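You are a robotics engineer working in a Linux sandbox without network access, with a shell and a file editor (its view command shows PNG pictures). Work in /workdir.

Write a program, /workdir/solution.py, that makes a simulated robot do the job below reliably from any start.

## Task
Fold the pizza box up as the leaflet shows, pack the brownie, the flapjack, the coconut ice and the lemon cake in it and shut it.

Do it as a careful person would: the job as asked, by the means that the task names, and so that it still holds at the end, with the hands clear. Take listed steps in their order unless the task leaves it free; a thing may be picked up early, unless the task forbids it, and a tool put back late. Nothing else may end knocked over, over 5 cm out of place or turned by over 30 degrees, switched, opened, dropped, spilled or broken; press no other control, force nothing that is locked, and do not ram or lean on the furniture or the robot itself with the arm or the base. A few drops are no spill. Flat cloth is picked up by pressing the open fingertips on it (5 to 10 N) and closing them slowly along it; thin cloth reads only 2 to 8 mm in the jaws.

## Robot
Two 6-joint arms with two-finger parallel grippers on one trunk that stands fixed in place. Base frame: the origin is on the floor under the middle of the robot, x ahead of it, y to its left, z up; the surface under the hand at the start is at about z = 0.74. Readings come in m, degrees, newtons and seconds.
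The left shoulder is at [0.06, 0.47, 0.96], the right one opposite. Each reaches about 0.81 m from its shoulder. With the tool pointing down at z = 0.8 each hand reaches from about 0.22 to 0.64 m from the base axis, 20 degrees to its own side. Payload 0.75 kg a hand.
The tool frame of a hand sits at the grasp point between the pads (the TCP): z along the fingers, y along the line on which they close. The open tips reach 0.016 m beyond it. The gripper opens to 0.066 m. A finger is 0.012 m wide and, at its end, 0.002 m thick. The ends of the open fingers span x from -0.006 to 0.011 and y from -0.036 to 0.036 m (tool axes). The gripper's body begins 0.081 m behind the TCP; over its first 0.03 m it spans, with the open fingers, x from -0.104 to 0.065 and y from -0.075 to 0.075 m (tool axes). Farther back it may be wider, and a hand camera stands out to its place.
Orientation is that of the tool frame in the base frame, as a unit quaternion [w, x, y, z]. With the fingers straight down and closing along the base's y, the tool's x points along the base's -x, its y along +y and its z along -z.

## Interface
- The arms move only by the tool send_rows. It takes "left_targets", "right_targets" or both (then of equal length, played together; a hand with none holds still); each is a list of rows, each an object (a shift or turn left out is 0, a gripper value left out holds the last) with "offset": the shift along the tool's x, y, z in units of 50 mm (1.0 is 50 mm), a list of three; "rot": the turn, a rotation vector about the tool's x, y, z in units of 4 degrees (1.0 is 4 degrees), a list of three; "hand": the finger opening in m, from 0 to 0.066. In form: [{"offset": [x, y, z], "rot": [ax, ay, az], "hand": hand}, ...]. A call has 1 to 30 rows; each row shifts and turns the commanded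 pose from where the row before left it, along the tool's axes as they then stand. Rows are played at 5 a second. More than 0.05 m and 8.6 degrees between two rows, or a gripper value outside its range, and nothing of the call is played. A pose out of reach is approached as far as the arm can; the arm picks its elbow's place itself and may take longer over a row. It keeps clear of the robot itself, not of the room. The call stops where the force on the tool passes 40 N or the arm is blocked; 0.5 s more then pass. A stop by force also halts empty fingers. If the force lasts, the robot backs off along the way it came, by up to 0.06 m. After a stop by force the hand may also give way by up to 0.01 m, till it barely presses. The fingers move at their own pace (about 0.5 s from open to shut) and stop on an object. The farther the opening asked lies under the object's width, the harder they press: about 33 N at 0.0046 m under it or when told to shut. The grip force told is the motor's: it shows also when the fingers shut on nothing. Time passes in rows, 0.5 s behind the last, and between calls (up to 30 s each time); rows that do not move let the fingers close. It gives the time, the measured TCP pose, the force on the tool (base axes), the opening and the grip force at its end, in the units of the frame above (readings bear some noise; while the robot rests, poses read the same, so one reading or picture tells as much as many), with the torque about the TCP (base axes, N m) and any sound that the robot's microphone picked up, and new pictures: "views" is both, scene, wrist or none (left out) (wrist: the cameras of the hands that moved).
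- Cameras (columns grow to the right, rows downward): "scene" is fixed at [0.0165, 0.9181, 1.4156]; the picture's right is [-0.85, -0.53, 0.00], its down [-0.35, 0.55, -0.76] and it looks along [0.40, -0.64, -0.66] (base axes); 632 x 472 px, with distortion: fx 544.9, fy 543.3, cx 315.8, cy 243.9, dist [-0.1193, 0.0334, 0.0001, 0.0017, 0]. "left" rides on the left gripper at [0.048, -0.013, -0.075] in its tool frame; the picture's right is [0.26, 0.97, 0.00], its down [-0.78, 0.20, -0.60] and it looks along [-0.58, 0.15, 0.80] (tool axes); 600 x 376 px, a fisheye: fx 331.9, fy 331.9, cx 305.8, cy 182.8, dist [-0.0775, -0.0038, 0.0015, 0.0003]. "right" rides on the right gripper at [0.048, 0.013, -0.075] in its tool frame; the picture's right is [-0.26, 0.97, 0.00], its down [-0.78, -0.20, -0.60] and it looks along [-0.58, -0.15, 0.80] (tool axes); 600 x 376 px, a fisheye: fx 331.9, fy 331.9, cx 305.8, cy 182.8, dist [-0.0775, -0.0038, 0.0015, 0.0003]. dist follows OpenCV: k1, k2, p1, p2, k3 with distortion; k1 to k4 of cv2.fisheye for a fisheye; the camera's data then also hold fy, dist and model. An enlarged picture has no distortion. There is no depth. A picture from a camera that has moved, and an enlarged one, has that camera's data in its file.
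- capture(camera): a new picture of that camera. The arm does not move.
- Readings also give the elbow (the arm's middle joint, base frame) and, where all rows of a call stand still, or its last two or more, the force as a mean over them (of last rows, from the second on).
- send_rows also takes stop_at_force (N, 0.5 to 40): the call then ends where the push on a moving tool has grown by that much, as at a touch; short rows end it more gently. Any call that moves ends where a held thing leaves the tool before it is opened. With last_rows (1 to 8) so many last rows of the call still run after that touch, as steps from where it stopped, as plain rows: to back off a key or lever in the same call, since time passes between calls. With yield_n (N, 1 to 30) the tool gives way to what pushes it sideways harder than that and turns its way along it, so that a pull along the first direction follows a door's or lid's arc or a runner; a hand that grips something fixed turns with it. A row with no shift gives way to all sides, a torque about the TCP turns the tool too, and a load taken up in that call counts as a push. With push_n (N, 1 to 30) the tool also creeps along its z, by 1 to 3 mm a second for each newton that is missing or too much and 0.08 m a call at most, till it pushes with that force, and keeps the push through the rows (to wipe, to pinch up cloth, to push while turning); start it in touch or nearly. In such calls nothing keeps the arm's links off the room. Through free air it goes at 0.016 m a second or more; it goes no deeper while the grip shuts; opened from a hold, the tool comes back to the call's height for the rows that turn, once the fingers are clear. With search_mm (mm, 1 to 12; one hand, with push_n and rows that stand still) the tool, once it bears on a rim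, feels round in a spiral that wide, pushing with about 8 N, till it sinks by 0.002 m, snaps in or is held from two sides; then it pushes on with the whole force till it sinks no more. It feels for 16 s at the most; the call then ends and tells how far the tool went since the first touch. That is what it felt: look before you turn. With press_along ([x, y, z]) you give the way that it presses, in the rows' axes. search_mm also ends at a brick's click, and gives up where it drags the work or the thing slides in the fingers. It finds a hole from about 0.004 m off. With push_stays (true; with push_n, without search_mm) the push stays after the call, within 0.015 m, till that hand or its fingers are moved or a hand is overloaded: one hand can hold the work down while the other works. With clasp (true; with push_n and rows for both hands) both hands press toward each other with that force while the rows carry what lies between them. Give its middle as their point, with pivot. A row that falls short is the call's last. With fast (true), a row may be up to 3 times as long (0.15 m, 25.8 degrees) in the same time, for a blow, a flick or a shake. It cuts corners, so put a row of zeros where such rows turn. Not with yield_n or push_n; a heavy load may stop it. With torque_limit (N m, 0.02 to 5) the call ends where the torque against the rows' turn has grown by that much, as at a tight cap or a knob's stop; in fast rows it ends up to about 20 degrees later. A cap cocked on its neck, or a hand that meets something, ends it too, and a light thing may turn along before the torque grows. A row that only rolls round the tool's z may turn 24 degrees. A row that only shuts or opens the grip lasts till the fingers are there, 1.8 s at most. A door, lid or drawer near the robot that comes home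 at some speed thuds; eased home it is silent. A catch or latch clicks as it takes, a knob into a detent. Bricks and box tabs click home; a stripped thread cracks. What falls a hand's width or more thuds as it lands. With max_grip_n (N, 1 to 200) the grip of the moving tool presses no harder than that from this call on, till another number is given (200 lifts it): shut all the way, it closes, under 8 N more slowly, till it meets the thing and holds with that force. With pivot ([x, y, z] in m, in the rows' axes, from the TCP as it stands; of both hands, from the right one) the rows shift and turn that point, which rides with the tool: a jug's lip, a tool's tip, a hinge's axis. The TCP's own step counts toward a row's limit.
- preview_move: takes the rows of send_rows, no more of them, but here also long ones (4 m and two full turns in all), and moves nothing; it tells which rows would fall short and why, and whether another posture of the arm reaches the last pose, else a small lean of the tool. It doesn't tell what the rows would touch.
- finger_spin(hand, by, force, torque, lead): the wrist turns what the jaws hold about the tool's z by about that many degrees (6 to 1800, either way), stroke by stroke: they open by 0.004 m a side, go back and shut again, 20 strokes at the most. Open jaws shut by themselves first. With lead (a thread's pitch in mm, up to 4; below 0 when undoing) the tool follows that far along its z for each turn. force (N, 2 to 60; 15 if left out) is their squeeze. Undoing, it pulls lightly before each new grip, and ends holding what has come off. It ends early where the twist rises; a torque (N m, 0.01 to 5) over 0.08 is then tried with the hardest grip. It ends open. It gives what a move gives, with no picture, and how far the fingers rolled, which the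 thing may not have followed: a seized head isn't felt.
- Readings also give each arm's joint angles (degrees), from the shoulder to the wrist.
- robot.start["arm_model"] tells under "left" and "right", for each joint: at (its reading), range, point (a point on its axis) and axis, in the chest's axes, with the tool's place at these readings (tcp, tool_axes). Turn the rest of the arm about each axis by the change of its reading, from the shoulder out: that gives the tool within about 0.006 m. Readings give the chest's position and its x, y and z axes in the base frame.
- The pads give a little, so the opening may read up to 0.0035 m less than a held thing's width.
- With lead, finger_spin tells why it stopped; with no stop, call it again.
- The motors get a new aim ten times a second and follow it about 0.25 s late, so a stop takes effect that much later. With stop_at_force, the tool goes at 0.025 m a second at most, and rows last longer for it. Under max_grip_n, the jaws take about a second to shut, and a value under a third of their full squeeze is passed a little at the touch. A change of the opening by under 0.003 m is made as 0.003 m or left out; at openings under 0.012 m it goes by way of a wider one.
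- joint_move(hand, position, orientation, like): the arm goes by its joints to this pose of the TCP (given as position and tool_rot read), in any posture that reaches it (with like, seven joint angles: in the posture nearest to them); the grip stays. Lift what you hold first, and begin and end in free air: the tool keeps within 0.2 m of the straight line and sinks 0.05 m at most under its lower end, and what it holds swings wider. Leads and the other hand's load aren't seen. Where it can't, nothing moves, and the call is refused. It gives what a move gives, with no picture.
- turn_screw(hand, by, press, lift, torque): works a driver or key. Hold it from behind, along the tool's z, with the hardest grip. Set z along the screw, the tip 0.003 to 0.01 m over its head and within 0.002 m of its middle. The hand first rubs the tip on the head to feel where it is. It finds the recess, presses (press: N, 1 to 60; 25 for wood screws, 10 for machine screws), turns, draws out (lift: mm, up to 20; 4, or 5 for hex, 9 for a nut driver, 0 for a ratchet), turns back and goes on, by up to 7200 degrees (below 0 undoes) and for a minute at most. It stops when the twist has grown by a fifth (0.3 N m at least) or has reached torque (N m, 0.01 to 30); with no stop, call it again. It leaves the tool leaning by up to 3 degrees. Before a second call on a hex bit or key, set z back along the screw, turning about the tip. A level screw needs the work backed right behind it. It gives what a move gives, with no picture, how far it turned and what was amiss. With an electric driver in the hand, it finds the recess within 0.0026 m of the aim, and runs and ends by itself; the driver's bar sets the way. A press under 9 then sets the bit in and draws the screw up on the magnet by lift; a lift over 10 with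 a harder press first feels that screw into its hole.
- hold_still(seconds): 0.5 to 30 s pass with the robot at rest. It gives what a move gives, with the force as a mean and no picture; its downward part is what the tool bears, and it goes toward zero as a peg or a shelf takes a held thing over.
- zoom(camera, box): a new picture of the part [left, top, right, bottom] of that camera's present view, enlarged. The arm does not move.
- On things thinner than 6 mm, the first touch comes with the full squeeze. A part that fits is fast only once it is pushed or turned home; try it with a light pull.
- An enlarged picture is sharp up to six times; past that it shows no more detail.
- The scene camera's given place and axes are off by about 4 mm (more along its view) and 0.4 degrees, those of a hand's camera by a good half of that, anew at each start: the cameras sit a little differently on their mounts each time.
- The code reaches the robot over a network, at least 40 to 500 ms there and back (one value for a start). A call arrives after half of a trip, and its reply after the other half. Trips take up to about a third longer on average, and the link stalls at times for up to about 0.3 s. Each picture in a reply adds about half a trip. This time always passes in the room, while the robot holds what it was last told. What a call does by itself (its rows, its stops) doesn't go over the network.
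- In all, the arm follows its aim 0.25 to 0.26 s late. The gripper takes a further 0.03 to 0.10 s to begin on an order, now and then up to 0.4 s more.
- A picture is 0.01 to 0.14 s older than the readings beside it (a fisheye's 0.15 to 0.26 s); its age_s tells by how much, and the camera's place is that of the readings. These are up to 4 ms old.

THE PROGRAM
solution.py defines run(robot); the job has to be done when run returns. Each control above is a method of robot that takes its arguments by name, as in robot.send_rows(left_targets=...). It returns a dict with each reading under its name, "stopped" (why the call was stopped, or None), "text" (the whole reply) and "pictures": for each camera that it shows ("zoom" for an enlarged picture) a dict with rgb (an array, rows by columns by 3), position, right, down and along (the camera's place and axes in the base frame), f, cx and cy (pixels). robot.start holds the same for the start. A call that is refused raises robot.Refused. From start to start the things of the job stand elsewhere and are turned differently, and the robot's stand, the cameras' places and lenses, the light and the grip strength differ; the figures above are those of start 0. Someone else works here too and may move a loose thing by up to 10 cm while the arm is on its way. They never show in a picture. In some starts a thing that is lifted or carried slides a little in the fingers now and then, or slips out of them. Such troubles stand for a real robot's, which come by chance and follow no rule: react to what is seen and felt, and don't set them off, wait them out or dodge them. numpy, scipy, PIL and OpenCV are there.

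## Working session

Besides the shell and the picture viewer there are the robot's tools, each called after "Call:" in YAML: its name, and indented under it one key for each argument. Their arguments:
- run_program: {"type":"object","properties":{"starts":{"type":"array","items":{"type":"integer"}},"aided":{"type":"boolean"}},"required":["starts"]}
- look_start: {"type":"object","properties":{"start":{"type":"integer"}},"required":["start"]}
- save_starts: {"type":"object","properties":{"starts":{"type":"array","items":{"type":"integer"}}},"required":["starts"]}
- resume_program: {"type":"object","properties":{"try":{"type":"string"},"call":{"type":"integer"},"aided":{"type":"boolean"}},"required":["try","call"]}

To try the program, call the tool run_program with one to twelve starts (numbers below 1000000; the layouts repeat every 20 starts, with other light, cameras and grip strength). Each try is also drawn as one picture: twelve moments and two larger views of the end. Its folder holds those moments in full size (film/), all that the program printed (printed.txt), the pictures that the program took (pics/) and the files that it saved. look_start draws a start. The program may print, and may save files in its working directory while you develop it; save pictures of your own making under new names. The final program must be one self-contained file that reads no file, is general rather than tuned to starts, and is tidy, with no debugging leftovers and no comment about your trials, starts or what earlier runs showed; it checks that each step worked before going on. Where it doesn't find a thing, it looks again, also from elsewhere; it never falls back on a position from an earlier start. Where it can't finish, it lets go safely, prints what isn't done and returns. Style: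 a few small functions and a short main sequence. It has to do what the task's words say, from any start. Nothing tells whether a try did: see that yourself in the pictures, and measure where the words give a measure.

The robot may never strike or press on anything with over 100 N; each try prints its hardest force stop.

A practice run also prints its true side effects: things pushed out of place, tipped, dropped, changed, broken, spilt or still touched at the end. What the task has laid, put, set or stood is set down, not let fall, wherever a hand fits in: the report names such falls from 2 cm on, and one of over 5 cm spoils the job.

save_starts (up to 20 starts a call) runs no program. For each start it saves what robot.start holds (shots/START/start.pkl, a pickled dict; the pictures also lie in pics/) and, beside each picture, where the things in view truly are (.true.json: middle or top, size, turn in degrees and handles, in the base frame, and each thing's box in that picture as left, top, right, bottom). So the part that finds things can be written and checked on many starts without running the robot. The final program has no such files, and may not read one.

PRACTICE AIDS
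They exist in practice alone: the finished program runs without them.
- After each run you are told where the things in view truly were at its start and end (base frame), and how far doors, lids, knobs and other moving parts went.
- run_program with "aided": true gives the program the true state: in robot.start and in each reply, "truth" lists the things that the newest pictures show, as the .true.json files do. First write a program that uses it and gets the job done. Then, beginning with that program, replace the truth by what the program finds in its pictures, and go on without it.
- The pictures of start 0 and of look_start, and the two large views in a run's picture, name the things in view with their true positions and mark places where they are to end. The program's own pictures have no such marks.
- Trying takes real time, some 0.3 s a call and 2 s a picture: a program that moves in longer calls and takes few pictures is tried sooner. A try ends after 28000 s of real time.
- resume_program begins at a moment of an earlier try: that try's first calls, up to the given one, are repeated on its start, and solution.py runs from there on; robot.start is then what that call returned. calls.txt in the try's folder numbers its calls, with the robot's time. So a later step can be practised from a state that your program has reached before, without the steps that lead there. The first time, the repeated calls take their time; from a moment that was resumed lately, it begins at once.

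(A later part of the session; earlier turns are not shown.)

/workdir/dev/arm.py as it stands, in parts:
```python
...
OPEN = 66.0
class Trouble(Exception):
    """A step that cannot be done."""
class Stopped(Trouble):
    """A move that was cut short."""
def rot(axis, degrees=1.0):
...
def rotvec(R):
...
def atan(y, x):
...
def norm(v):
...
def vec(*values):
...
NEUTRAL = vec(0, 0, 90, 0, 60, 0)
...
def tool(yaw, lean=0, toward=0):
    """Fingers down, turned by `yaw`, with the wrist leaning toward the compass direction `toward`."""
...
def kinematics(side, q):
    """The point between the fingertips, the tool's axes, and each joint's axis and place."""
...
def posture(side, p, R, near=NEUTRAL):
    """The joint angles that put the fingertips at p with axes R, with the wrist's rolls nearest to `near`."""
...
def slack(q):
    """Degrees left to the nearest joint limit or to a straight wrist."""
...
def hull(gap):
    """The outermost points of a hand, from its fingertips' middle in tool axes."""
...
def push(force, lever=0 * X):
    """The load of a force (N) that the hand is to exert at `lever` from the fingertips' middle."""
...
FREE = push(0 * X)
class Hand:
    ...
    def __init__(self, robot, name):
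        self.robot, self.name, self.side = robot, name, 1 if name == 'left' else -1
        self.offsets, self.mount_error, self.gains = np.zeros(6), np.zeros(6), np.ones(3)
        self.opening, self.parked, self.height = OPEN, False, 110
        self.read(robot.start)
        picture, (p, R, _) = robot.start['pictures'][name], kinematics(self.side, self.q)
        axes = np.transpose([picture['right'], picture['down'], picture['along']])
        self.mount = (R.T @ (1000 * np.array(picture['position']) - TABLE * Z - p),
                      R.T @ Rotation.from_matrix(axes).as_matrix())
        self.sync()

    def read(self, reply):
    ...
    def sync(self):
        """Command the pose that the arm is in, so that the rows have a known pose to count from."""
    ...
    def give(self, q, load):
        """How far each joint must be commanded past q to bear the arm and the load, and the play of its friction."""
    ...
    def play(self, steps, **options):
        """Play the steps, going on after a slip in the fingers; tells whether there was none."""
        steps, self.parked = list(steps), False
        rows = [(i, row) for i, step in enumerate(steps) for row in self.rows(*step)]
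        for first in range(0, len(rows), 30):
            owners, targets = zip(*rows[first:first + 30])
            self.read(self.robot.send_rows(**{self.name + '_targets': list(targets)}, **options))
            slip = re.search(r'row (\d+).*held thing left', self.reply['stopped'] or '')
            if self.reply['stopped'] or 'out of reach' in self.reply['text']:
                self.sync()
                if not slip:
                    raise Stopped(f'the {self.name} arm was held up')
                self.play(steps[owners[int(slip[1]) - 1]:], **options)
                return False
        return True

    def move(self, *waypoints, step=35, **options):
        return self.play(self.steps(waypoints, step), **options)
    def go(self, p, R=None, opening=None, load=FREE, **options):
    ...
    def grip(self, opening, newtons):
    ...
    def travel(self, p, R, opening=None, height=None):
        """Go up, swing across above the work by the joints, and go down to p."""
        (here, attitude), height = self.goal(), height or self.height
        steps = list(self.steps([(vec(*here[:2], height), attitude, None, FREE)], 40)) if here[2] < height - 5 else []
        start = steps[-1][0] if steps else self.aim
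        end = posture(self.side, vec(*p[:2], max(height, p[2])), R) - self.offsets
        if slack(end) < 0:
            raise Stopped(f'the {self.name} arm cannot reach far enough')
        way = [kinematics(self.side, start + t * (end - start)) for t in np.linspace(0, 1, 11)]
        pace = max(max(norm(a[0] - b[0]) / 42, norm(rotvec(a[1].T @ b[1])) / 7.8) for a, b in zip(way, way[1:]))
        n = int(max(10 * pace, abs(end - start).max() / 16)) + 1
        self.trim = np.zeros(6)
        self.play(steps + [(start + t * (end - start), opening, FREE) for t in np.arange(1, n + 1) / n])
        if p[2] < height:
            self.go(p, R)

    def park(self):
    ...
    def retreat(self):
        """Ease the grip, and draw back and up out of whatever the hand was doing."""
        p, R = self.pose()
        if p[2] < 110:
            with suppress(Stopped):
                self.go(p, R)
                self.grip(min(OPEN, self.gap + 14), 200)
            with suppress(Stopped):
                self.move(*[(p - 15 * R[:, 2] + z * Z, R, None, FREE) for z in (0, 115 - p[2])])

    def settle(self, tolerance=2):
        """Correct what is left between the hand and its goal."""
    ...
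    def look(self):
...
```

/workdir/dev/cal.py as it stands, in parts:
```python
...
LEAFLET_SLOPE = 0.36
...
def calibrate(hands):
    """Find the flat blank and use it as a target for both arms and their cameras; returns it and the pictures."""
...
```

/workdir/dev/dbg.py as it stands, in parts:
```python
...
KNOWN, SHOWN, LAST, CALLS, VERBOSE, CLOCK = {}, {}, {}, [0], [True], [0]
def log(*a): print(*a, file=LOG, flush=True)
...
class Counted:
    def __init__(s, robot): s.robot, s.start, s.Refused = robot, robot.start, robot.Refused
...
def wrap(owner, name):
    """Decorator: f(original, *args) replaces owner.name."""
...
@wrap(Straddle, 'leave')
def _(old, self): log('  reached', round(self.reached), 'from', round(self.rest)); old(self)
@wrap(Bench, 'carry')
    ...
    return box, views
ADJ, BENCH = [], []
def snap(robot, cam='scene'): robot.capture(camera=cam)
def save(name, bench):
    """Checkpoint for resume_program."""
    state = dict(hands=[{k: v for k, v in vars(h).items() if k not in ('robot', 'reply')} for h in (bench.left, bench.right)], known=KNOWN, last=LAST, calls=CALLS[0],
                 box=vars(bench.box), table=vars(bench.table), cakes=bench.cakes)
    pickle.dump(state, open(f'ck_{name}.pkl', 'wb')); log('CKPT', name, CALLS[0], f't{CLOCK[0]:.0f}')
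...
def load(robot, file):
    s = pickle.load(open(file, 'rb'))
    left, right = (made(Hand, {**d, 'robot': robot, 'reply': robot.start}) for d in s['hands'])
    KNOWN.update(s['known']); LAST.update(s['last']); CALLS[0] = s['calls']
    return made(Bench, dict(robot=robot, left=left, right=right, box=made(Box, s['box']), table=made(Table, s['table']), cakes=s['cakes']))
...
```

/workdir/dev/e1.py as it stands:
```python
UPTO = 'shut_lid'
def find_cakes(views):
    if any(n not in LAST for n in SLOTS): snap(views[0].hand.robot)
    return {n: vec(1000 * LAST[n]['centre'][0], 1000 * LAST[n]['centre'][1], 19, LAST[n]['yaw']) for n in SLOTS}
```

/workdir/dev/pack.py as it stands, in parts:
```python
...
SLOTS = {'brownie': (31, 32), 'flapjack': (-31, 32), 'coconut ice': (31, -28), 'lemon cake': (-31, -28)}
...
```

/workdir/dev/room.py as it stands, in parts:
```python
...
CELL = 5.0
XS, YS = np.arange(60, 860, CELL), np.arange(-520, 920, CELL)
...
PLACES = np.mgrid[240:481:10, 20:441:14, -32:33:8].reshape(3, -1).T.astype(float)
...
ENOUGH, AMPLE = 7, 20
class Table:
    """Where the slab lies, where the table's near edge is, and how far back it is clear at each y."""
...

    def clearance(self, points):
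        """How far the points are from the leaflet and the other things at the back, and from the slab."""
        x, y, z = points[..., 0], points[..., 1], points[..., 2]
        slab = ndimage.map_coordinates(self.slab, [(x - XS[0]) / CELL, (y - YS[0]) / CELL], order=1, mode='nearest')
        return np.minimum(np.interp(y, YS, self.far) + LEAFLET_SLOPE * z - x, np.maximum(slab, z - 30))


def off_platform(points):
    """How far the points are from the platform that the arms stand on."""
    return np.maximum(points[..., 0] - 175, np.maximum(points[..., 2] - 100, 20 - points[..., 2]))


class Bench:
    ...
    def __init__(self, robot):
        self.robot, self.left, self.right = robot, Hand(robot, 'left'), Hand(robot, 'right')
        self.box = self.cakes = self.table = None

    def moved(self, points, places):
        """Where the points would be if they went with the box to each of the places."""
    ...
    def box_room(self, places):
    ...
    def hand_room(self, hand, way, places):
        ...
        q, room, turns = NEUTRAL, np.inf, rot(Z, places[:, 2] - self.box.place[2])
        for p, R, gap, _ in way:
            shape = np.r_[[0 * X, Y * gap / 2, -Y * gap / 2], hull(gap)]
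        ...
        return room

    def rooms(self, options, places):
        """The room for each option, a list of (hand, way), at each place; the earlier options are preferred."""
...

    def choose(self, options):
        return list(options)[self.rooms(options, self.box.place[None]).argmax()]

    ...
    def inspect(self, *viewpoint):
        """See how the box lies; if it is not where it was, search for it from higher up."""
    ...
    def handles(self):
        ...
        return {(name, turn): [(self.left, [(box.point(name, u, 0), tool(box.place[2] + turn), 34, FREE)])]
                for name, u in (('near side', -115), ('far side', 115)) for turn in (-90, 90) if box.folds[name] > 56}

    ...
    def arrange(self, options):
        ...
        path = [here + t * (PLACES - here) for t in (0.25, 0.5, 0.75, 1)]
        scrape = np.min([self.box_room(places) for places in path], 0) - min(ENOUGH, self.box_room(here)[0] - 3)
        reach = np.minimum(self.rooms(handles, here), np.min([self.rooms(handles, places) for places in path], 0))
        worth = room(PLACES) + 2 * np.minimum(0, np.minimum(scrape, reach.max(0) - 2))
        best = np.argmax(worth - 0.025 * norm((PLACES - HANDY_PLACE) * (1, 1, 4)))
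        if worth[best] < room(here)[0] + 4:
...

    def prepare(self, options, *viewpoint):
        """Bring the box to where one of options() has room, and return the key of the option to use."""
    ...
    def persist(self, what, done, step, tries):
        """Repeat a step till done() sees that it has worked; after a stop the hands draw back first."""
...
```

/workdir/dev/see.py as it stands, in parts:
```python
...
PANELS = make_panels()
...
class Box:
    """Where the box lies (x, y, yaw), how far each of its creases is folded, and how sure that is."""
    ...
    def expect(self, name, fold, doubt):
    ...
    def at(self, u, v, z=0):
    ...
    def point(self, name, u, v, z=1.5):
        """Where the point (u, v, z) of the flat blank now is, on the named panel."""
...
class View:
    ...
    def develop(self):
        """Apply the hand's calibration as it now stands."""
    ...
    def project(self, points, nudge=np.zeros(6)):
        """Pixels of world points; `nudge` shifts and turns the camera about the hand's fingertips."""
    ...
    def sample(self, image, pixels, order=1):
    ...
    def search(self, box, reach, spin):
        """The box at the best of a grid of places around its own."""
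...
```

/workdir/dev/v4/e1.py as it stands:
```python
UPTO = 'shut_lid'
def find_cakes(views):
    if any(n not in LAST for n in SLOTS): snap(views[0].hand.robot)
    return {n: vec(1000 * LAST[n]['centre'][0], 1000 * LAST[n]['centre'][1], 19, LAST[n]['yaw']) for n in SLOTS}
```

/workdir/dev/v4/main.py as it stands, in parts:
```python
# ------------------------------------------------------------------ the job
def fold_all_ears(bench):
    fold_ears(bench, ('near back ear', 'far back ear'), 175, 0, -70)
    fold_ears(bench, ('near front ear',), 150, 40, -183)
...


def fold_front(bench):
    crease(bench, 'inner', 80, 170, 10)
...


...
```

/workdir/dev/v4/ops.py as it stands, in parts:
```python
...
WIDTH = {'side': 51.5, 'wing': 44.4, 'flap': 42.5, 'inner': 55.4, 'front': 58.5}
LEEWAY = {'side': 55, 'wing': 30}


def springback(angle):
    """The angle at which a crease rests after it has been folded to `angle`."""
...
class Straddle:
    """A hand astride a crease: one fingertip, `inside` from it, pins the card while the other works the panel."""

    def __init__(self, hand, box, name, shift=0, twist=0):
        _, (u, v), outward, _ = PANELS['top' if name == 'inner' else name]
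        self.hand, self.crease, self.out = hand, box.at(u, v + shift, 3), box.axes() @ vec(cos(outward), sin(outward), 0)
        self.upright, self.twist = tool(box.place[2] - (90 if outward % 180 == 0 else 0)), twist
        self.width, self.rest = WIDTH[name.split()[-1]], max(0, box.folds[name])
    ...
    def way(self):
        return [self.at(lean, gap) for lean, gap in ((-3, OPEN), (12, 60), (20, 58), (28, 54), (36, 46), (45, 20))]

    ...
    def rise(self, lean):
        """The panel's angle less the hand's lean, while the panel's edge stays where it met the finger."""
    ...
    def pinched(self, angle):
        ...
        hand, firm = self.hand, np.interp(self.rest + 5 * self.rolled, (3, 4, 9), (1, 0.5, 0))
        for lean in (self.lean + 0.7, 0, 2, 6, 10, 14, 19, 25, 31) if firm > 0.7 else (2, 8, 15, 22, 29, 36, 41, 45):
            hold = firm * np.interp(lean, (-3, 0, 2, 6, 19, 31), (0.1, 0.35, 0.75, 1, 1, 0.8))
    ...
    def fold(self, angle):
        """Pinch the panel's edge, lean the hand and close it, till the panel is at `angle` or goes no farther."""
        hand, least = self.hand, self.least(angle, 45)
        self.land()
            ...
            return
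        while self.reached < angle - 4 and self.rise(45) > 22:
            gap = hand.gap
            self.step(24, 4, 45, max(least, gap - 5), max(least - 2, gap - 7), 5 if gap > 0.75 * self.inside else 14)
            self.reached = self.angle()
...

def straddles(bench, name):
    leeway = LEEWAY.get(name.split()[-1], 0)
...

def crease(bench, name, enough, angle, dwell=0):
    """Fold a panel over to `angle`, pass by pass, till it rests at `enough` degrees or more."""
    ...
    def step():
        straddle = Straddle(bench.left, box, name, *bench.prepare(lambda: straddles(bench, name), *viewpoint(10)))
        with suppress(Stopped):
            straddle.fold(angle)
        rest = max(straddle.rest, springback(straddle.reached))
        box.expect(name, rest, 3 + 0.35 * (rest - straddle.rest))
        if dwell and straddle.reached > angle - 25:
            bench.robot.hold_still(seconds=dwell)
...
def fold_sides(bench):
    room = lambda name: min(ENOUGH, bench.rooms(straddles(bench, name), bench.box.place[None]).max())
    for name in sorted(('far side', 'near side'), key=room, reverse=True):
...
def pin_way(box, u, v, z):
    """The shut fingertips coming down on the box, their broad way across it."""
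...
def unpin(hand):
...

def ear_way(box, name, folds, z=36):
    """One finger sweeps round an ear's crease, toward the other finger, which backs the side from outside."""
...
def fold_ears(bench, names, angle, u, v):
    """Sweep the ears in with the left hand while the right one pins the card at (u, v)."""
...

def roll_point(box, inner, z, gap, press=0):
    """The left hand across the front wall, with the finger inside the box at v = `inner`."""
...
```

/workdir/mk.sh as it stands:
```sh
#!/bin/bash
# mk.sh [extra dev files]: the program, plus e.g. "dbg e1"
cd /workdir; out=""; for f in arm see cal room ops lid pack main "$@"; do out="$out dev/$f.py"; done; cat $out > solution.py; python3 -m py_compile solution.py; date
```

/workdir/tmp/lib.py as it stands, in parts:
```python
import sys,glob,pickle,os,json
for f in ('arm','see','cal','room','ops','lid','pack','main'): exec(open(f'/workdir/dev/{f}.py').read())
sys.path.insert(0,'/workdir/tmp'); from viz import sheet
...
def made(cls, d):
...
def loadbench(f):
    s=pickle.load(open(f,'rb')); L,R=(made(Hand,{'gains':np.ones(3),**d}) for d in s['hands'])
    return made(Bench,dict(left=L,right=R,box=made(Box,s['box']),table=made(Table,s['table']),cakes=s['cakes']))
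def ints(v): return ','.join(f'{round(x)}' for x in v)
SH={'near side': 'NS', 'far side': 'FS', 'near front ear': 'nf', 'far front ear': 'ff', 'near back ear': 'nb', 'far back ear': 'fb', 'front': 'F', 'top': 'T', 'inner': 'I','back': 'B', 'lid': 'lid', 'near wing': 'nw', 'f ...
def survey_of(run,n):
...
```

View /workdir/tmp/a.png

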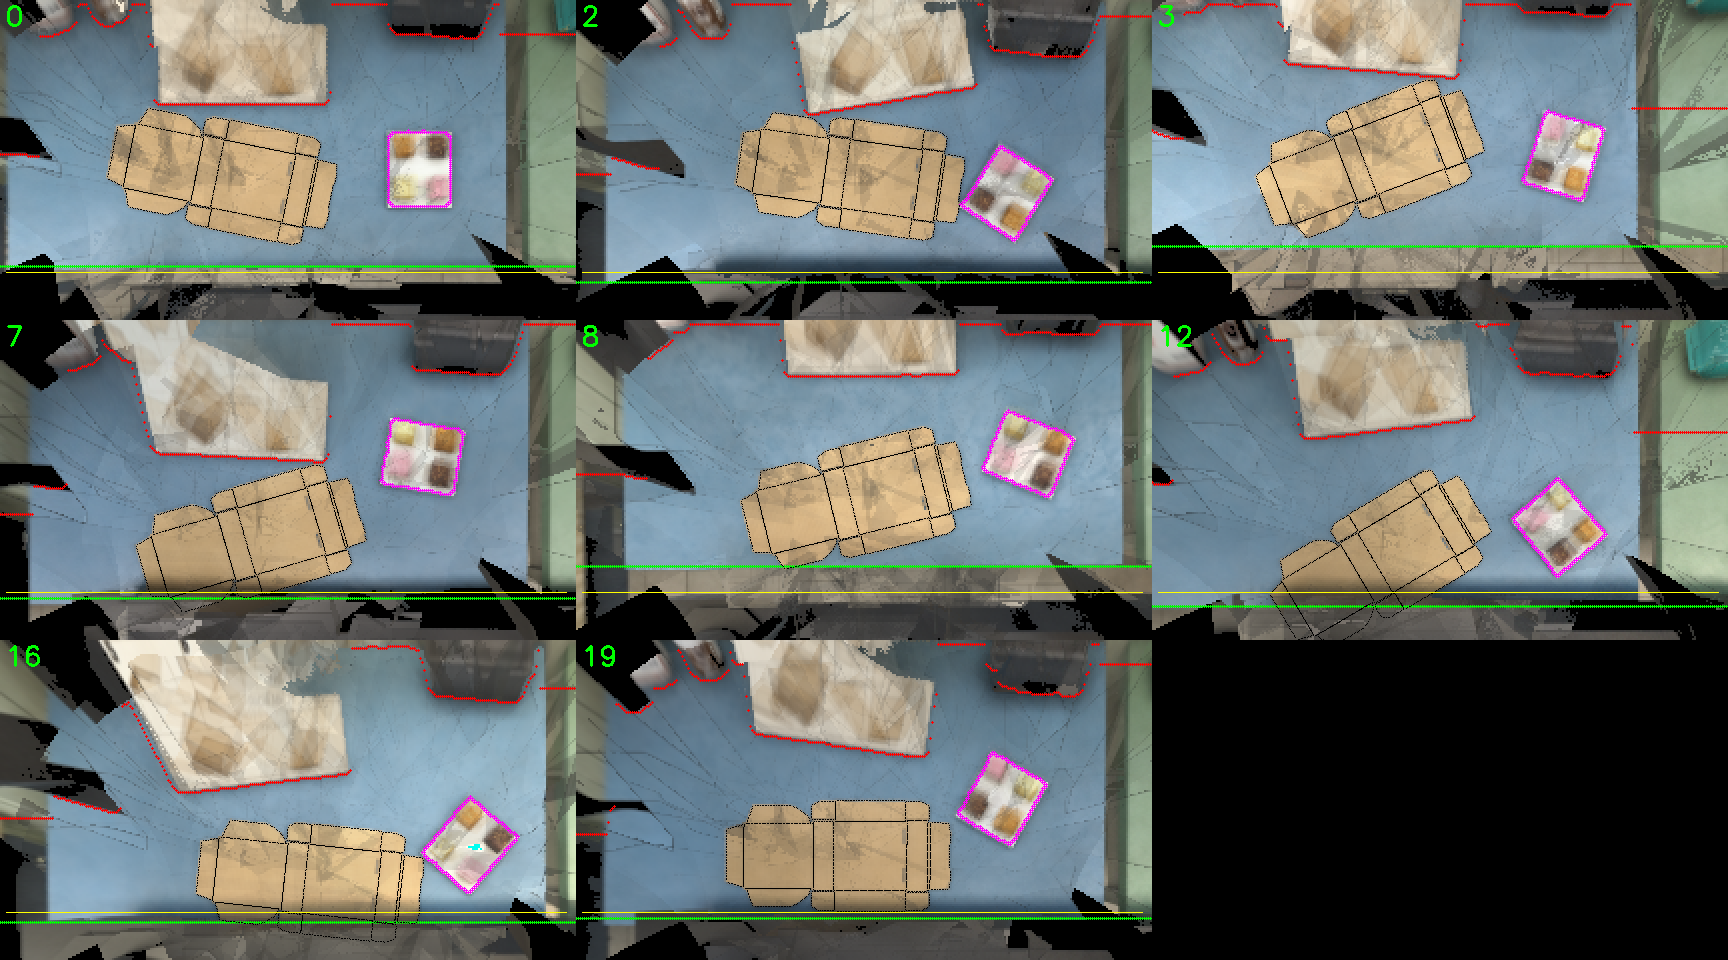

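```bash
cd /workdir && cat > dev/cake.py <<'E'
# ------------------------------------------------------------------ seeing the cakes
CAKE, THICK, SLAB = 48, 22, 8
# name: least hue, greatest hue, least chroma, and how far down from its top the cake has that colour
COLOURS = {'brownie': (10, 52, 0.17, THICK), 'flapjack': (52, 74, 0.47, THICK),
           'coconut ice': (-35, 5, 0.09, THICK / 2), 'lemon cake': (76, 110, 0.13, THICK)}


def cake_evidence(view, name):
    """1 where the picture has the cake's colour, -1 where it has another, 0 where it is dark or burnt out."""
    red, green, blue = np.moveaxis(np.log(view.rgb + 8), 2, 0)
    hue, chroma = atan(green - blue, red - green), np.hypot(green - blue, red - green)
    low, high, least, _ = COLOURS[name]
    clear = view.picture['rgb'].min(2) < 250
    return np.where((low < hue) & (hue < high) & (chroma > least), 1.0, -1.0 * (view.rgb[..., 1] > 90)) * clear


def find_cake(views, name, middle, reach, base=SLAB):
    """The best square of the cake's colour within reach of `middle`: (x, y, height of its middle, yaw), and its match."""
    cell = 1 + (reach > 100)
    steps = np.arange(-reach - 40, reach + 40.1, cell)
    grid = np.stack(np.meshgrid(middle[0] + steps, middle[1] + steps, [base + THICK], indexing='ij'), -1)[:, :, 0]
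    total, count = 0, 0.2
    for view in views:
        evidence, weight = cake_evidence(view, name), (view.eye[2] / norm(grid - view.eye)) ** 4
        seen = np.mean([view.sample(evidence, view.project(grid - depth * Z)) for depth in (0, COLOURS[name][3])], 0)
        total, count = total + weight * seen, count + weight * (seen != 0)
    patch, best = np.mgrid[-40:41:cell, -40:41:cell, :1][..., 0].T.swapaxes(0, 1), (-np.inf,)
    for yaw in np.arange(0, 90, 1.5 * cell):
        out = abs(patch @ rot(Z, yaw)).max(2) - CAKE / 2
        inside, around = np.clip(0.5 - out / cell, 0, 1), np.clip(0.5 - (out - 5) / cell, 0, 1)
        kernel = 0.7 * inside / inside.sum() - 0.3 * (around - inside) / (around - inside).sum()
        match = cv2.filter2D(total / count, -1, kernel, borderType=cv2.BORDER_CONSTANT)
        best = max(best, (match.max(), *grid.reshape(-1, 3)[match.argmax(), :2], base + THICK / 2, yaw))
    return vec(*best[1:]), best[0]


E
sed -i 's/arm see cal room ops/arm see cake cal room ops/' mk.sh; sed -i "s/'see','cal'/'see','cake','cal'/" tmp/lib.py
cat > tmp/t2.py <<'E'
exec(open('/workdir/tmp/lib.py').read())
import time
for n in (0,2,3,7,8,12,16,19):
    b,V=survey_of('059',n); t=time.time(); s=f'{n:2}'
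    for name,c in b.cakes.items():
        x,m=find_cake(V[-3:],name,(430,-170),240)
        x2,m2=find_cake(V[-9:],name,(430,-170),240)
        one=max((find_cake([v],name,c,30) for v in V[-9:]),key=lambda r:r[1])
        f=lambda x,m:f'{ints(x[:2]-c[:2])},{(x[3]-c[3]+45)%90-45:.0f}/{m:.2f}'
        s+=f' | {f(x,m)} {f(x2,m2)} {f(*one)}'
    print(s,round(time.time()-t))
E
python3 tmp/t2.py
```

```text
 0 | 4,2,-2/0.60 4,0,-2/0.57 3,3,2/0.50 | 3,0,-4/0.61 3,2,2/0.65 2,-2,0/0.58 | 4,2,0/0.79 4,2,0/0.77 3,2,0/0.72 | 3,2,-3/0.68 3,2,-3/0.71 2,2,-2/0.59 8
 2 | 3,-6,2/0.64 5,-6,-1/0.69 6,-7,-1/0.61 | 2,-3,-3/0.70 4,-5,0/0.73 6,-3,-2/0.64 | 4,-4,1/0.75 4,-6,-2/0.73 5,-4,-0/0.70 | 3,-4,-2/0.77 3,-4,-2/0.73 1,-4,-0/0.63 8
 3 | 4,2,3/0.43 4,2,0/0.64 4,7,0/0.53 | 9,4,2/0.69 7,4,2/0.72 9,5,0/0.66 | 7,5,-1/0.69 5,5,2/0.73 7,4,0/0.67 | 13,3,6/0.49 13,3,6/0.51 8,5,0/0.53 9
 7 | 8,-4,1/0.66 8,-4,1/0.66 9,-3,-0/0.54 | 9,-4,-1/0.61 9,-4,-1/0.62 11,-4,-1/0.49 | 10,-4,0/0.66 8,-2,0/0.71 10,-6,-4/0.59 | 9,-4,0/0.61 9,-4,0/0.57 8,-4,0/0.57 9
 8 | 6,0,2/0.61 8,0,-1/0.60 6,-3,-1/0.51 | 7,1,-2/0.59 9,-1,1/0.60 5,-2,1/0.49 | 6,2,1/0.75 6,2,1/0.71 6,2,1/0.68 | 8,3,-1/0.42 8,1,2/0.51 6,0,2/0.37 9
12 | 5,-3,-3/0.49 5,-1,-3/0.59 4,0,-2/0.53 | 6,-1,1/0.63 6,-3,1/0.63 6,-2,1/0.57 | 4,-3,2/0.56 4,-1,-1/0.70 3,-1,0/0.62 | 153,-231,-37/0.24 5,1,-1/0.29 3,0,0/0.40 9
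16 | 1,-1,-1/0.42 -1,-1,-1/0.47 -5,2,-1/0.41 | -3,-2,1/0.53 -1,0,4/0.56 -3,-2,1/0.48 | -1,8,31/0.11 -1,0,1/0.60 -2,0,-0/0.73 | 30,236,11/0.26 -158,-188,14/0.05 -4,-1,2/0.22 9
19 | 7,-6,0/0.52 7,-6,0/0.55 9,-7,-2/0.47 | 7,-5,1/0.71 7,-3,1/0.68 10,-3,-0/0.64 | 6,-5,-1/0.72 6,-5,-1/0.72 7,-5,-2/0.64 | 8,-4,-1/0.69 8,-4,-1/0.69 3,-7,-1/0.56 9
```

```bash
cd /workdir && python3 - <<'E'
def sub(f,a,b,n=1):
    s=open(f).read(); assert s.count(a)>=1,(f,a); open(f,'w').write(s.replace(a,b) if n==0 else s.replace(a,b,n))
sub('dev/cake.py',"(76, 110, 0.13, THICK)","(76, 115, 0.08, THICK)")
sub('dev/cake.py',"""    return vec(*best[1:]), best[0]
""","""    return vec(*best[1:]), best[0]


def find_cakes(views):
    \"\"\"The four cakes, sought round the one that shows best, and the second worst of their matches.\"\"\"
    surest = max((find_cake(views, name, (430, -150), 260) for name in list(COLOURS)[:3]), key=lambda found: found[1])[0]
    found = {name: find_cake(views, name, surest, 130) for name in COLOURS}
    return {name: cake for name, (cake, _) in found.items()}, sorted(match for _, match in found.values())[1]
""")
E
cat > tmp/t2.py <<'E'
exec(open('/workdir/tmp/lib.py').read())
for n in (0,2,3,7,8,12,16,19):
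    b,V=survey_of('059',n); s=f'{n:2}'
    A,m=find_cakes(V[-3:]); B,m2=find_cakes(V[-9:])
    for name,c in b.cakes.items():
        f=lambda x:f'{ints(x[:2]-c[:2])},{(x[3]-c[3]+45)%90-45:.0f}'
        s+=f' | {f(A[name])} {f(B[name])}'
    print(s,f'{m:.2f} {m2:.2f}', ' '.join(f'{find_cake([v],"lemon cake",c,30)[1]:.2f}' for v in V[-9:]))
E
python3 tmp/t2.py
```

```text
 0 | 4,2,-2 4,0,-2 | 3,0,-4 3,2,2 | 4,2,0 4,2,0 | 3,2,-3 3,2,-3 0.61 0.65 0.06 0.06 0.06 0.03 0.06 0.49 0.58 0.12 0.49
 2 | 3,-6,2 5,-6,-1 | 2,-3,-3 4,-5,0 | 4,-4,1 4,-6,-2 | 3,-4,-2 3,-4,-2 0.70 0.71 0.16 0.06 0.11 0.03 0.06 0.45 0.60 0.61 0.53
 3 | 4,2,3 4,2,0 | 9,4,2 7,4,2 | 7,5,-1 5,5,2 | 7,5,3 7,3,0 0.62 0.64 0.03 0.05 0.03 0.00 0.03 0.42 0.43 0.43 0.55
 7 | 8,-4,1 8,-4,1 | 9,-4,-1 9,-4,-1 | 10,-4,0 8,-2,0 | 9,-4,0 9,-4,0 0.61 0.62 0.20 0.20 0.02 0.02 0.00 0.03 0.34 0.30 0.56
 8 | 6,0,2 8,0,-1 | 7,1,-2 9,-1,1 | 6,2,1 6,2,1 | 8,3,-1 8,1,2 0.59 0.60 0.29 0.34 0.10 0.04 0.00 0.20 0.32 0.37 0.07
12 | 5,-3,-3 5,-1,-3 | 6,-1,1 6,-3,1 | 4,-3,2 4,-1,-1 | 5,-1,2 5,-1,2 0.56 0.60 0.40 0.15 0.03 0.03 0.00 0.33 0.55 0.20 0.60
16 | 1,-1,-1 -1,-1,-1 | -3,-2,1 -1,0,4 | -1,8,31 -1,0,1 | -10,-6,-1 -2,0,-4 0.17 0.47 0.50 0.51 0.12 0.30 0.17 0.09 0.17 0.14 0.20
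19 | 7,-6,0 7,-6,0 | 7,-5,1 7,-3,1 | 6,-5,-1 6,-5,-1 | 8,-6,-1 8,-4,-1 0.68 0.66 0.30 0.23 0.01 0.05 0.00 0.15 0.48 0.54 0.51
```

```bash
cd /workdir && cat >> tmp/lib.py <<'E'
def cloud(gap):
    B=lambda x0,x1,y0,y1,z0,z1: np.stack(np.meshgrid(*[np.linspace(a,b,int(abs(b-a)/8)+2) for a,b in ((x0,x1),(y0,y1),(z0,z1))]),-1).reshape(-1,3)
    P=[B(-22,18,-75,75,-114,-88),B(40,64,-28,28,-110,-86),B(-115,-30,-24,24,-154,-105),B(-35,35,-35,35,-260,-114)]
    for z in np.arange(0,88,8): 
        w=min(28,6+.344*z); P+=[B(-w,w,s*gap/2,s*(gap/2+2+min(26,.445*z)),-z,-z) for s in (1,-1)]
    return np.concatenate(P)
def apart(a,b):
    from scipy.spatial import cKDTree
    return cKDTree(a[0]+cloud(a[2] or 0)@a[1].T).query(b[0]+cloud(b[2] or 0)@b[1].T)[0].min()
E
cat > tmp/t3.py <<'E'
exec(open('/workdir/tmp/lib.py').read())
def ear_point(box, name, fold, side, turn, opening=0, rise=0):
    su, sv = np.sign(PANELS[name][1])
    bent = Box(box.place, {**box.folds, PANELS[name][0]: side, name: fold})
    return bent.point(name, su * 122, sv * 135) + rise * Z, tool(box.place[2] + su*sv*(fold - 90) + turn), opening, FREE
box=Box((350,200,0))
for name in ('near front ear','far front ear','near back ear','far back ear'):
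    su=np.sign(PANELS[name][1][0])
    for turn in (0,180):
        W=[ear_point(box,name,f,90,turn) for f in range(0,161,20)]; q=NEUTRAL; Q=[]
        for w in W: q=posture(1,w[0],w[1],q); Q.append(q[5])
        print(name,turn,'q6',ints(Q[::4]),end=' ')
        for u,lean,tw in ((-su*60,28,-90),(-su*60,36,-90),(-su*60,28,-120),(0,28,-90),(0,40,-90)):
            pin=(box.at(u,-186,3),tool(tw+90,lean,tw),0)
            print(f'| {u:.0f},{lean},{tw}: {min(apart(w,pin) for w in W):.0f}',end='')
        print()
E
python3 tmp/t3.py
```

```text
near front ear 0 q6 -27,46,125 | 60,28,-90: 3| 60,36,-90: 4| 60,28,-120: 1| 0,28,-90: 1| 0,40,-90: 4
near front ear 180 q6 153,226,305 | 60,28,-90: 36| 60,36,-90: 42| 60,28,-120: 12| 0,28,-90: 1| 0,40,-90: 7
far front ear 0 q6 137,58,-29 | -60,28,-90: 21| -60,36,-90: 36| -60,28,-120: 31| 0,28,-90: 1| 0,40,-90: 5
far front ear 180 q6 -43,-122,-209 | -60,28,-90: 2| -60,36,-90: 5| -60,28,-120: 3| 0,28,-90: 1| 0,40,-90: 4
near back ear 0 q6 123,44,-24 | 60,28,-90: 120| 60,36,-90: 134| 60,28,-120: 118| 0,28,-90: 100| 0,40,-90: 121
near back ear 180 q6 -56,-135,-204 | 60,28,-90: 167| 60,36,-90: 181| 60,28,-120: 160| 0,28,-90: 147| 0,40,-90: 170
far back ear 0 q6 -70,18,102 | -60,28,-90: 165| -60,36,-90: 179| -60,28,-120: 172| 0,28,-90: 146| 0,40,-90: 168
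far back ear 180 q6 109,198,282 | -60,28,-90: 118| -60,36,-90: 132| -60,28,-120: 125| 0,28,-90: 98| 0,40,-90: 120
```

```bash
cd /workdir && cat > tmp/t3.py <<'E'
exec(open('/workdir/tmp/lib.py').read())
def ear_point(box, name, fold, side, lean, opening=0, rise=0):
    su, sv = np.sign(PANELS[name][1])
    bent = Box(box.place, {**box.folds, PANELS[name][0]: side, name: fold}); yaw=box.place[2] + su*sv*(fold - 90)
    return bent.point(name, su * 122, sv * 135) + rise * Z, tool(yaw,lean,yaw+180), opening, FREE
box=Box((350,200,0))
for name in ('near front ear','far front ear'):
    su=np.sign(PANELS[name][1][0])
    for ll in (0,12,20):
        W=[ear_point(box,name,f,90,ll) for f in range(0,161,20)]
        print(name,ll,'slack',ints([slack(posture(1,w[0],w[1])) for w in W]))
        for yaw,lean,tw in ((0,28,-90),(0,34,-90),(-90,26,-90),(-45,28,-90),(-60,28,-70),(20,30,-70),(-20,30,-110),(-110,26,-110)):
            pin=(box.at(-su*64,-186,3),tool(yaw,lean,tw),0)
            low=(pin[0]+hull(0)@pin[1].T)[:,2].min()
            print(f'| {yaw},{lean},{tw} z{low:.0f} s{slack(posture(-1,*pin[:2])):.0f}: {min(apart(w,pin) for w in W):.0f}',end='')
        print()
E
python3 tmp/t3.py
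```

```text
near front ear 0 slack 34,33,33,34,36,38,39,37,35
| 0,28,-90 z45 s16: 3| 0,34,-90 z34 s17: 5| -90,26,-90 z49 s16: 10| -45,28,-90 z47 s16: 11| -60,28,-70 z43 s11: 14| 20,30,-70 z42 s11: 3| -20,30,-110 z42 s17: 3| -110,26,-110 z49 s19: 2
near front ear 12 slack 29,27,27,29,32,36,39,40,35
| 0,28,-90 z45 s16: 32| 0,34,-90 z34 s17: 36| -90,26,-90 z49 s16: 36| -45,28,-90 z47 s16: 37| -60,28,-70 z43 s11: 42| 20,30,-70 z42 s11: 34| -20,30,-110 z42 s17: 29| -110,26,-110 z49 s19: 23
near front ear 20 slack 19,15,15,19,26,34,39,37,29
| 0,28,-90 z45 s16: 53| 0,34,-90 z34 s17: 57| -90,26,-90 z49 s16: 54| -45,28,-90 z47 s16: 56| -60,28,-70 z43 s11: 61| 20,30,-70 z42 s11: 55| -20,30,-110 z42 s17: 49| -110,26,-110 z49 s19: 43
far front ear 0 slack 17,19,22,25,28,30,31,31,30
| 0,28,-90 z45 s15: 22| 0,34,-90 z34 s12: 33| -90,26,-90 z49 s17: 34| -45,28,-90 z47 s15: 25| -60,28,-70 z43 s25: 13| 20,30,-70 z42 s25: 1| -20,30,-110 z42 s3: 36| -110,26,-110 z49 s6: 36
far front ear 12 slack 7,14,20,26,31,34,30,29,32
| 0,28,-90 z45 s15: 4| 0,34,-90 z34 s12: 13| -90,26,-90 z49 s17: 17| -45,28,-90 z47 s15: 5| -60,28,-70 z43 s25: 2| 20,30,-70 z42 s25: 1| -20,30,-110 z42 s3: 19| -110,26,-110 z49 s6: 17
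far front ear 20 slack -12,9,18,26,32,26,18,16,23
| 0,28,-90 z45 s15: 2| 0,34,-90 z34 s12: 3| -90,26,-90 z49 s17: 4| -45,28,-90 z47 s15: 0| -60,28,-70 z43 s25: 1| 20,30,-70 z42 s25: 0| -20,30,-110 z42 s3: 5| -110,26,-110 z49 s6: 5
```

```bash
cd /workdir && cat > tmp/ed.py <<'E'
def sub(f,a,b):
    f='/workdir/dev/'+f+'.py'; s=open(f).read(); assert s.count(a)==1,(f,s.count(a),a); open(f,'w').write(s.replace(a,b))
def between(f,a,b,new):
    f='/workdir/dev/'+f+'.py'; s=open(f).read(); assert s.count(a)==1,(f,s.count(a),a); i=s.index(a); j=s.index(b,i) if b else len(s); open(f,'w').write(s[:i]+new+s[j:])
E
python3 - <<'E'
exec(open('/workdir/tmp/ed.py').read())
# ---- arm
between('arm',"            self.read(self.robot.send_rows(","        return True\n\n    def move",'''            reply = self.robot.send_rows(**{self.name + '_targets': list(targets)}, **options)
            self.read(reply)
            if reply['stopped'] or 'out of reach' in reply['text']:
                self.sync()
                if f'{self.other.name} hand' in (reply['stopped'] or ''):
                    self.other.read(reply)
                    self.other.sync()
                slip = re.search(r'(?:row (\\d+).*)?held thing left', reply['stopped'] or '')
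                if not slip:
                    raise Stopped(f'the {self.name} arm was held up')
                self.play(steps[owners[int(slip[1] or 0) - 1]:], **options)
                return False
''')
sub('arm',"self.opening, self.parked, self.height = OPEN, False, 110","self.opening, self.parked, self.height, self.other = OPEN, False, 110, None")
sub('arm',"self.grip(min(OPEN, self.gap + 14), 200)","self.grip(min(OPEN, self.gap + 28), 200)")
between('arm',"        start = steps[-1][0] if steps else self.aim","        if p[2] < height:",'''        start = (steps[-1][0] if steps else self.aim) + self.offsets
        end = posture(self.side, vec(*p[:2], max(height, p[2])), R)
        if slack(end - self.offsets) < 0:
            raise Stopped(f'the {self.name} arm cannot reach far enough')
        way = [kinematics(self.side, q) for q in np.linspace(start, end, 11)]
        pace = max(max(norm(a[0] - b[0]) / 42, norm(rotvec(a[1].T @ b[1])) / 7.8) for a, b in zip(way, way[1:]))
        for q in np.linspace(start, end, int(max(10 * pace, abs(end - start).max() / 16)) + 2)[1:]:
            point, axes, _ = kinematics(self.side, q)
            steps.append((posture(self.side, vec(*point[:2], max(height, point[2])), axes, q) - self.offsets, opening, FREE))
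        self.trim = np.zeros(6)
        self.play(steps)
''')
# ---- room
sub('room',"        self.box = self.cakes = self.table = None","        self.left.other, self.right.other = self.right, self.left\n        self.box = self.cakes = self.table = None")
between('room',"        for p, R, gap, _ in way:","            drift =",'''        for p, R, gap, load in way:
            shape = np.r_[[0 * X, Y * gap / 2, -Y * gap / 2], hull(gap)]
            points, joints = self.moved(p + shape @ R.T, places), posture(hand.side, p, R)
            q = posture(hand.side, points[:, 0], turns @ R, q)
            true, read = (kinematics(hand.side, joints + k * (hand.give(joints, load)[0] - hand.offsets)) for k in (0, 1))
''')
between('room',"        scrape = np.min(","        best = np.argmax(",'''        clear = np.min([self.box_room(places) for places in path], 0) > min(ENOUGH, self.box_room(here)[0] - 3)
        reach = np.minimum(self.rooms(handles, here), np.min([self.rooms(handles, places) for places in path], 0))
        worth = np.where(clear & (reach.max(0) > 0), room(PLACES), -np.inf)
''')
sub('room',"if box.folds[name] > 56}","if box.folds[name] > 50}")
# ---- straddle
sub('ops',"def __init__(self, hand, box, name, shift=0, twist=0):","def __init__(self, hand, box, name, shift, twist, limit):")
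sub('ops',"self.upright, self.twist = tool(box.place[2] - (90 if outward % 180 == 0 else 0)), twist","self.upright, self.twist, self.limit = tool(box.place[2] - (90 if outward % 180 == 0 else 0)), twist, limit")
sub('ops',"        return [self.at(lean, gap) for lean, gap in ((-3, OPEN), (12, 60), (20, 58), (28, 54), (36, 46), (45, 20))]",
'''        """The hand's course through a pass, under a usual load."""
        course = zip(self.limit * vec(-0.07, 0.27, 0.45, 0.62, 0.8, 1), (OPEN, 60, 58, 54, 46, 20))
        return [(*self.at(lean, gap)[:3], push(-24 * Z - 6 * self.out)) for lean, gap in course]''')
sub('ops',"        for lean in (self.lean + 0.7, 0, 2, 6, 10, 14, 19, 25, 31) if firm > 0.7 else (2, 8, 15, 22, 29, 36, 41, 45):",
'''        leans = (self.lean + 0.7, 0, 2, 6, 10, 14, 19, 25, 31) if firm > 0.7 else (2, 8, 15, 22, 29, 36, 41, 45)
        for lean in np.unique(np.minimum(leans, self.limit)):''')
sub('ops',"hand, least = self.hand, self.least(angle, 45)","hand, least = self.hand, self.least(angle, self.limit)")
sub('ops',"self.rise(45) > 22","self.rise(self.limit) > 22")
sub('ops',"self.step(24, 4, 45, max","self.step(24, 4, self.limit, max")
between('ops',"def straddles(bench, name):","def crease",'''def straddles(bench, name, limit=45):
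    leeway = LEEWAY.get(name.split()[-1], 0)
    return {(shift, twist, limit): [(bench.left, Straddle(bench.left, bench.box, name, shift, twist, limit).way())]
            for shift in (0, -leeway, leeway) for twist in (0, 1, -1)}


''')
sub('ops','''        straddle = Straddle(bench.left, box, name, *bench.prepare(lambda: straddles(bench, name), *viewpoint(10)))
''','''        bench.prepare(lambda: straddles(bench, name), *viewpoint(10))
        limit = next((limit for limit in (45, 40, 35, 30) if bench.room(straddles(bench, name, limit)) > 0), 25)
        straddle = Straddle(bench.left, box, name, *bench.choose(straddles(bench, name, limit)))
''')
sub('ops','''        if dwell and straddle.reached''','''        box.doubts.update({ear: 7 for ear in EARS if PANELS[ear][0] == name and straddle.reached > 100})
        if dwell and straddle.reached''')
sub('ops',"room = lambda name: min(ENOUGH, bench.rooms(straddles(bench, name), bench.box.place[None]).max())","room = lambda name: min(ENOUGH, bench.room(straddles(bench, name)))")
sub('ops',"LEEWAY = {'side': 55, 'wing': 30}\n","LEEWAY = {'side': 55, 'wing': 30}\nEARS = ('near back ear', 'far back ear', 'near front ear', 'far front ear')\n")
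sub('room',"    def choose(self, options):",'''    def room(self, options):
        return self.rooms(options, self.box.place[None]).max()

    def choose(self, options):''')
# ---- ears
between('ops',"def ear_way(","def roll_point",'''def ear_point(box, name, fold, side=90, opening=0, rise=0):
    """The left hand on an ear's faces, with the ear and its side folded that far."""
    su, sv = np.sign(PANELS[name][1])
    bent, turn = Box(box.place, {**box.folds, PANELS[name][0]: side, name: fold}), box.place[2] + su * sv * fold
    return bent.point(name, su * 121, sv * 135) + rise * Z, tool(turn - 90 * su * sv, 12, turn + 90), opening, FREE


def fold_ear(bench, name, angle, dwell):
    """Turn an ear in to `angle` with the left hand, while the right one pins the card."""
    box, left, (su, sv) = bench.box, bench.left, np.sign(PANELS[name][1])
    viewpoint, rest = (-45 * su, 95 * sv, 90 * su - 90), springback(angle) + 4
    pinning = lambda: pin_way(box, -62 * su * (sv < 0), -184, 3)
    turning = lambda first, last: [ear_point(box, name, fold) for fold in np.linspace(first, last, 9)]

    def done():
        bench.inspect(*viewpoint)
        return box.folds[name] > rest - 14

    def step():
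        bench.prepare(lambda: {0: [(bench.right, pinning()), (left, turning(0, angle))]}, *viewpoint)
        start, side = box.folds[name], box.folds[PANELS[name][0]]
        left.travel(*ear_point(box, name, start, side, 36, 45)[:3])
        pin(bench.right, pinning(), 15)
        left.move(ear_point(box, name, start, side, 36))
        left.settle()
        left.grip(0, 20)
        box.expect(name, rest, 12)
        left.move(*turning(start, angle))
        bench.robot.hold_still(seconds=dwell)
        left.move(*turning(angle, rest + 8))
        left.move(ear_point(box, name, rest, 85, 26), ear_point(box, name, rest, 85, 26, 45), max_grip_n=200)
        unpin(bench.right)

    bench.persist(f'the {name} is not folded in', done, step, 4)


''')
between('main',"def fold_all_ears","def fold_front",'''def fold_ears(bench):
    for name in EARS:
        fold_ear(bench, name, *(163, 20) if 'back' in name else (142, 3))


''')
sub('main',"fold_all_ears","fold_ears")
# ---- pack
between('pack',"SLOTS =",None,'''SLOTS = {'brownie': (33, 32), 'flapjack': (-33, 32), 'coconut ice': (33, -28), 'lemon cake': (-33, -28)}
LOOKOUTS = ((330, -170, 0), (400, -300, 60), (420, -100, -70), (260, -260, 0), (300, -40, -50), (300, -360, 50))


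def survey(bench):
    """Calibrate the arms on the flat blank, find the cakes and map the table."""
    bench.right.park()
    bench.box, views = calibrate([bench.left, bench.right])
    for view in views:
        view.develop()
    for i, (x, y, yaw) in enumerate(LOOKOUTS):
        bench.right.travel(vec(x, y, 220), tool(yaw), OPEN)
        views.append(bench.right.look())
        if i >= 2:
            bench.cakes, match = find_cakes([view for view in views if view.hand is bench.right])
            if match > 0.4:
                bench.table = Table(views, bench.box, bench.cakes.values())
                return
    raise Trouble('the cakes are not to be seen clearly')


def cake_grips(hand, cake, lean):
    """The four ways to stand at a cake at (x, y, z, yaw) with the fingers on two of its faces."""
    return {(hand, lean, i): [(hand, [(vec(*cake[:2], z), tool(yaw, lean, yaw + 180), OPEN, FREE) for z in (80, cake[2])])]
            for i, yaw in enumerate(cake[3] + vec(90, 0, 180, -90))}


def in_box(box, cake):
    return abs((cake[:3] - box.at(0, 0)) @ box.axes())[:2].max() < 62


def spot(bench, hand, name):
    """Look for a cake round where it is thought to be, and note its place; tells whether it is seen."""
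    view = hand.look()
    cake, _ = find_cake([view], name, bench.cakes[name], 150, bench.cakes[name][2] - THICK / 2)
    base = 3 if in_box(bench.box, cake) else SLAB * (bench.table.off_slab(cake) < 0)
    cake, match = find_cake([view], name, cake, 15, base)
    if match > 0.35:
        bench.cakes[name] = cake
    return match > 0.35


def seek(bench, name):
    """Search the slab, the box and the table between them for a cake that is not where it was."""
    box, right = bench.box, bench.right
    bench.left.park()
    for x, y, yaw in ((*(bench.cakes[name][:2] - (30, 60)), 60), (box.place[0] - 30, -60, 90), *LOOKOUTS):
        with suppress(Stopped):
            right.travel(vec(x, y, 170), tool(yaw), OPEN)
            if spot(bench, right, name):
                return
    raise Trouble(f'the {name} is not to be seen')


def take(bench, hand, lean, name):
    """Line the hand up over a cake, checking by eye, and grip it gently; returns the pose in which it was gripped."""
    grips = cake_grips(hand, bench.cakes[name], lean)
    yaw = bench.cakes[name][3] + (90, 0, 180, -90)[bench.choose(grips)[2]]
    hand.travel(bench.cakes[name][:3] + 28 * Z, tool(yaw, lean, yaw + 180), OPEN)
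    for _ in range(4):
        hand.settle(2)
        aimed = bench.cakes[name]
        if not spot(bench, hand, name):
            seek(bench, name)
            break
        cake = bench.cakes[name]
        turn = (cake[3] - yaw + 45) % 90 - 45
        p, R, yaw = cake[:3], tool(yaw + turn, lean, yaw + turn + 180), yaw + turn
        hand.go(p + 28 * Z, R)
        if norm(cake[:2] - aimed[:2]) < 6 and abs(turn) < 8:
            hand.go(p, R, step=12)
            hand.grip(36, 4)
            hand.play([(hand.aim, None, FREE)] * 2)
            if 38 < hand.gap < 52:
                return p, R
            break
    raise Stopped(f'the {name} is not in the fingers')


def release(hand, p, R):
    hand.go(p + Z, R, step=8)
    hand.grip(56, 200)
    hand.go(p + 30 * Z, R)


def pack_cake(bench, name):
    box, view = bench.box, (0, 60)
    slot = lambda: np.r_[box.at(*SLOTS[name], 3 + THICK / 2), box.place[2]]

    def step():
        reach = {(hand, lean): bench.room(cake_grips(hand, bench.cakes[name], lean))
                 for hand in (bench.right, bench.left) for lean in (24, 12, 30)}
        styles = [style for style, room in reach.items() if room >= min(ENOUGH, max(reach.values()))]
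        puts = lambda: {key: way for hand, lean in styles for key, way in cake_grips(hand, slot(), lean).items()}
        bench.inspect(*view)
        hand, lean, i = bench.prepare(puts, *view)
        p, R = puts()[hand, lean, i][0][1][1][:2]
        hand.other.park()
        source = take(bench, hand, lean, name)
        try:
            hand.travel(p + 64 * Z, R, height=78)
            hand.settle(2)
        except Stopped:
            hand.travel(source[0] + 20 * Z, source[1], height=78)
            release(hand, *source)
            raise
        if hand.gap > 38:
            release(hand, p, R)
        bench.cakes[name] = slot()
        hand.go(p + 70 * Z, R, OPEN)
        if not spot(bench, hand, name):
            bench.cakes[name] = np.r_[(p + source[0]) / 2, 0]
            seek(bench, name)

    bench.persist(f'the {name} is not in the box', lambda: in_box(box, bench.cakes[name]), step, 5)


''')
between('room',"    def clearance(self, points):","def off_platform",'''    def off_slab(self, points):
        cells = np.array([points[..., 0] - XS[0], points[..., 1] - YS[0]]) / CELL
        return ndimage.map_coordinates(self.slab, cells[..., None], order=1, mode='nearest')[..., 0]

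    def clearance(self, points):
        """How far the points are from the leaflet and the other things at the back, and from the slab."""
        x, y, z = np.moveaxis(points, -1, 0)
        return np.minimum(np.interp(y, YS, self.far) + LEAFLET_SLOPE * z - x, np.maximum(self.off_slab(points), z - 30))


''')
# ---- dbg
sub('dbg',"if k not in ('robot', 'reply')}","if k not in ('robot', 'reply', 'other')}")
sub('dbg',"    KNOWN.update(s['known']);","    left.other, right.other = right, left\n    KNOWN.update(s['known']);")
sub('dbg',"ADJ, BENCH = [], []",'''@wrap(None, 'spot')
def _(old, bench, hand, name):
    ok, t, c = old(bench, hand, name), LAST.get(name), bench.cakes[name]
    log('  cake', name[:4], 'seen' if ok else 'UNSEEN', CALLS[0], ints(c), 'e' + ints([*(c[:2] - 1000 * np.array(t['centre'][:2])), (c[3] - t['yaw'] + 45) % 90 - 45]) if t else ''); return ok
@wrap(None, 'find_cakes')
def _(old, views):
    cakes, m = old(views); log('  cakes', round(m, 2), *[ints(c[:2] - 1000 * np.array(LAST[n]['centre'][:2])) for n, c in cakes.items() if n in LAST]); return cakes, m
@wrap(None, 'fold_ear')
def _(old, bench, name, *a): log('--', name); old(bench, name, *a)
ADJ, BENCH = [], []''')
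sub('dbg',"def _(old, self): log('  reached', round(self.reached), 'from', round(self.rest)); old(self)","def _(old, self): log('  reached', f'{self.reached:.0f}' + (f'L{self.limit}' if self.limit < 45 else ''), 'from', round(self.rest)); old(self)")
open('/workdir/dev/e1.py','w').write("UPTO = 'shut_lid'\n")
sub('../tmp/lib',"    return made(Bench,dict(left=L","    L.other,R.other=R,L\n    return made(Bench,dict(left=L")
E
./mk.sh dbg e1; cat > tmp/t4.py <<'E'
exec(open('/workdir/tmp/lib.py').read())
import time
for n in (0,2,3,7,8,12,16,19):
    b,V=survey_of('059',n); b.table=Table(V,b.box,b.cakes.values()); here=b.box.place[None]
    print(n,ints(b.box.place),'box',round(b.box_room(here)[0]),{SH[s]:[round(b.room(straddles(b,s,l))) for l in (45,35,25)] for s in ('far side','near side')})
E
python3 tmp/t4.py
```

```text
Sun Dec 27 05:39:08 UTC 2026
0 405,284,-11 box 20 {'FS': [20, 20, 20], 'NS': [20, 20, 20]}
2 410,153,-8 box 8 {'FS': [11, 12, 14], 'NS': [20, 20, 20]}
3 485,300,21 box 14 {'FS': [19, 20, 20], 'NS': [20, 20, 20]}
7 329,214,16 box 12 {'FS': [20, 20, 20], 'NS': [-13, -11, -10]}
8 426,141,14 box 55 {'FS': [17, 17, 17], 'NS': [20, 20, 20]}
12 297,281,31 box 34 {'FS': [20, 20, 20], 'NS': [-13, -11, -10]}
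16 251,64,-6 box 11 {'FS': [-4, -2, 11], 'NS': [-40, -40, -40]}
19 317,182,0 box 34 {'FS': [20, 20, 20], 'NS': [-26, -25, -24]}
```

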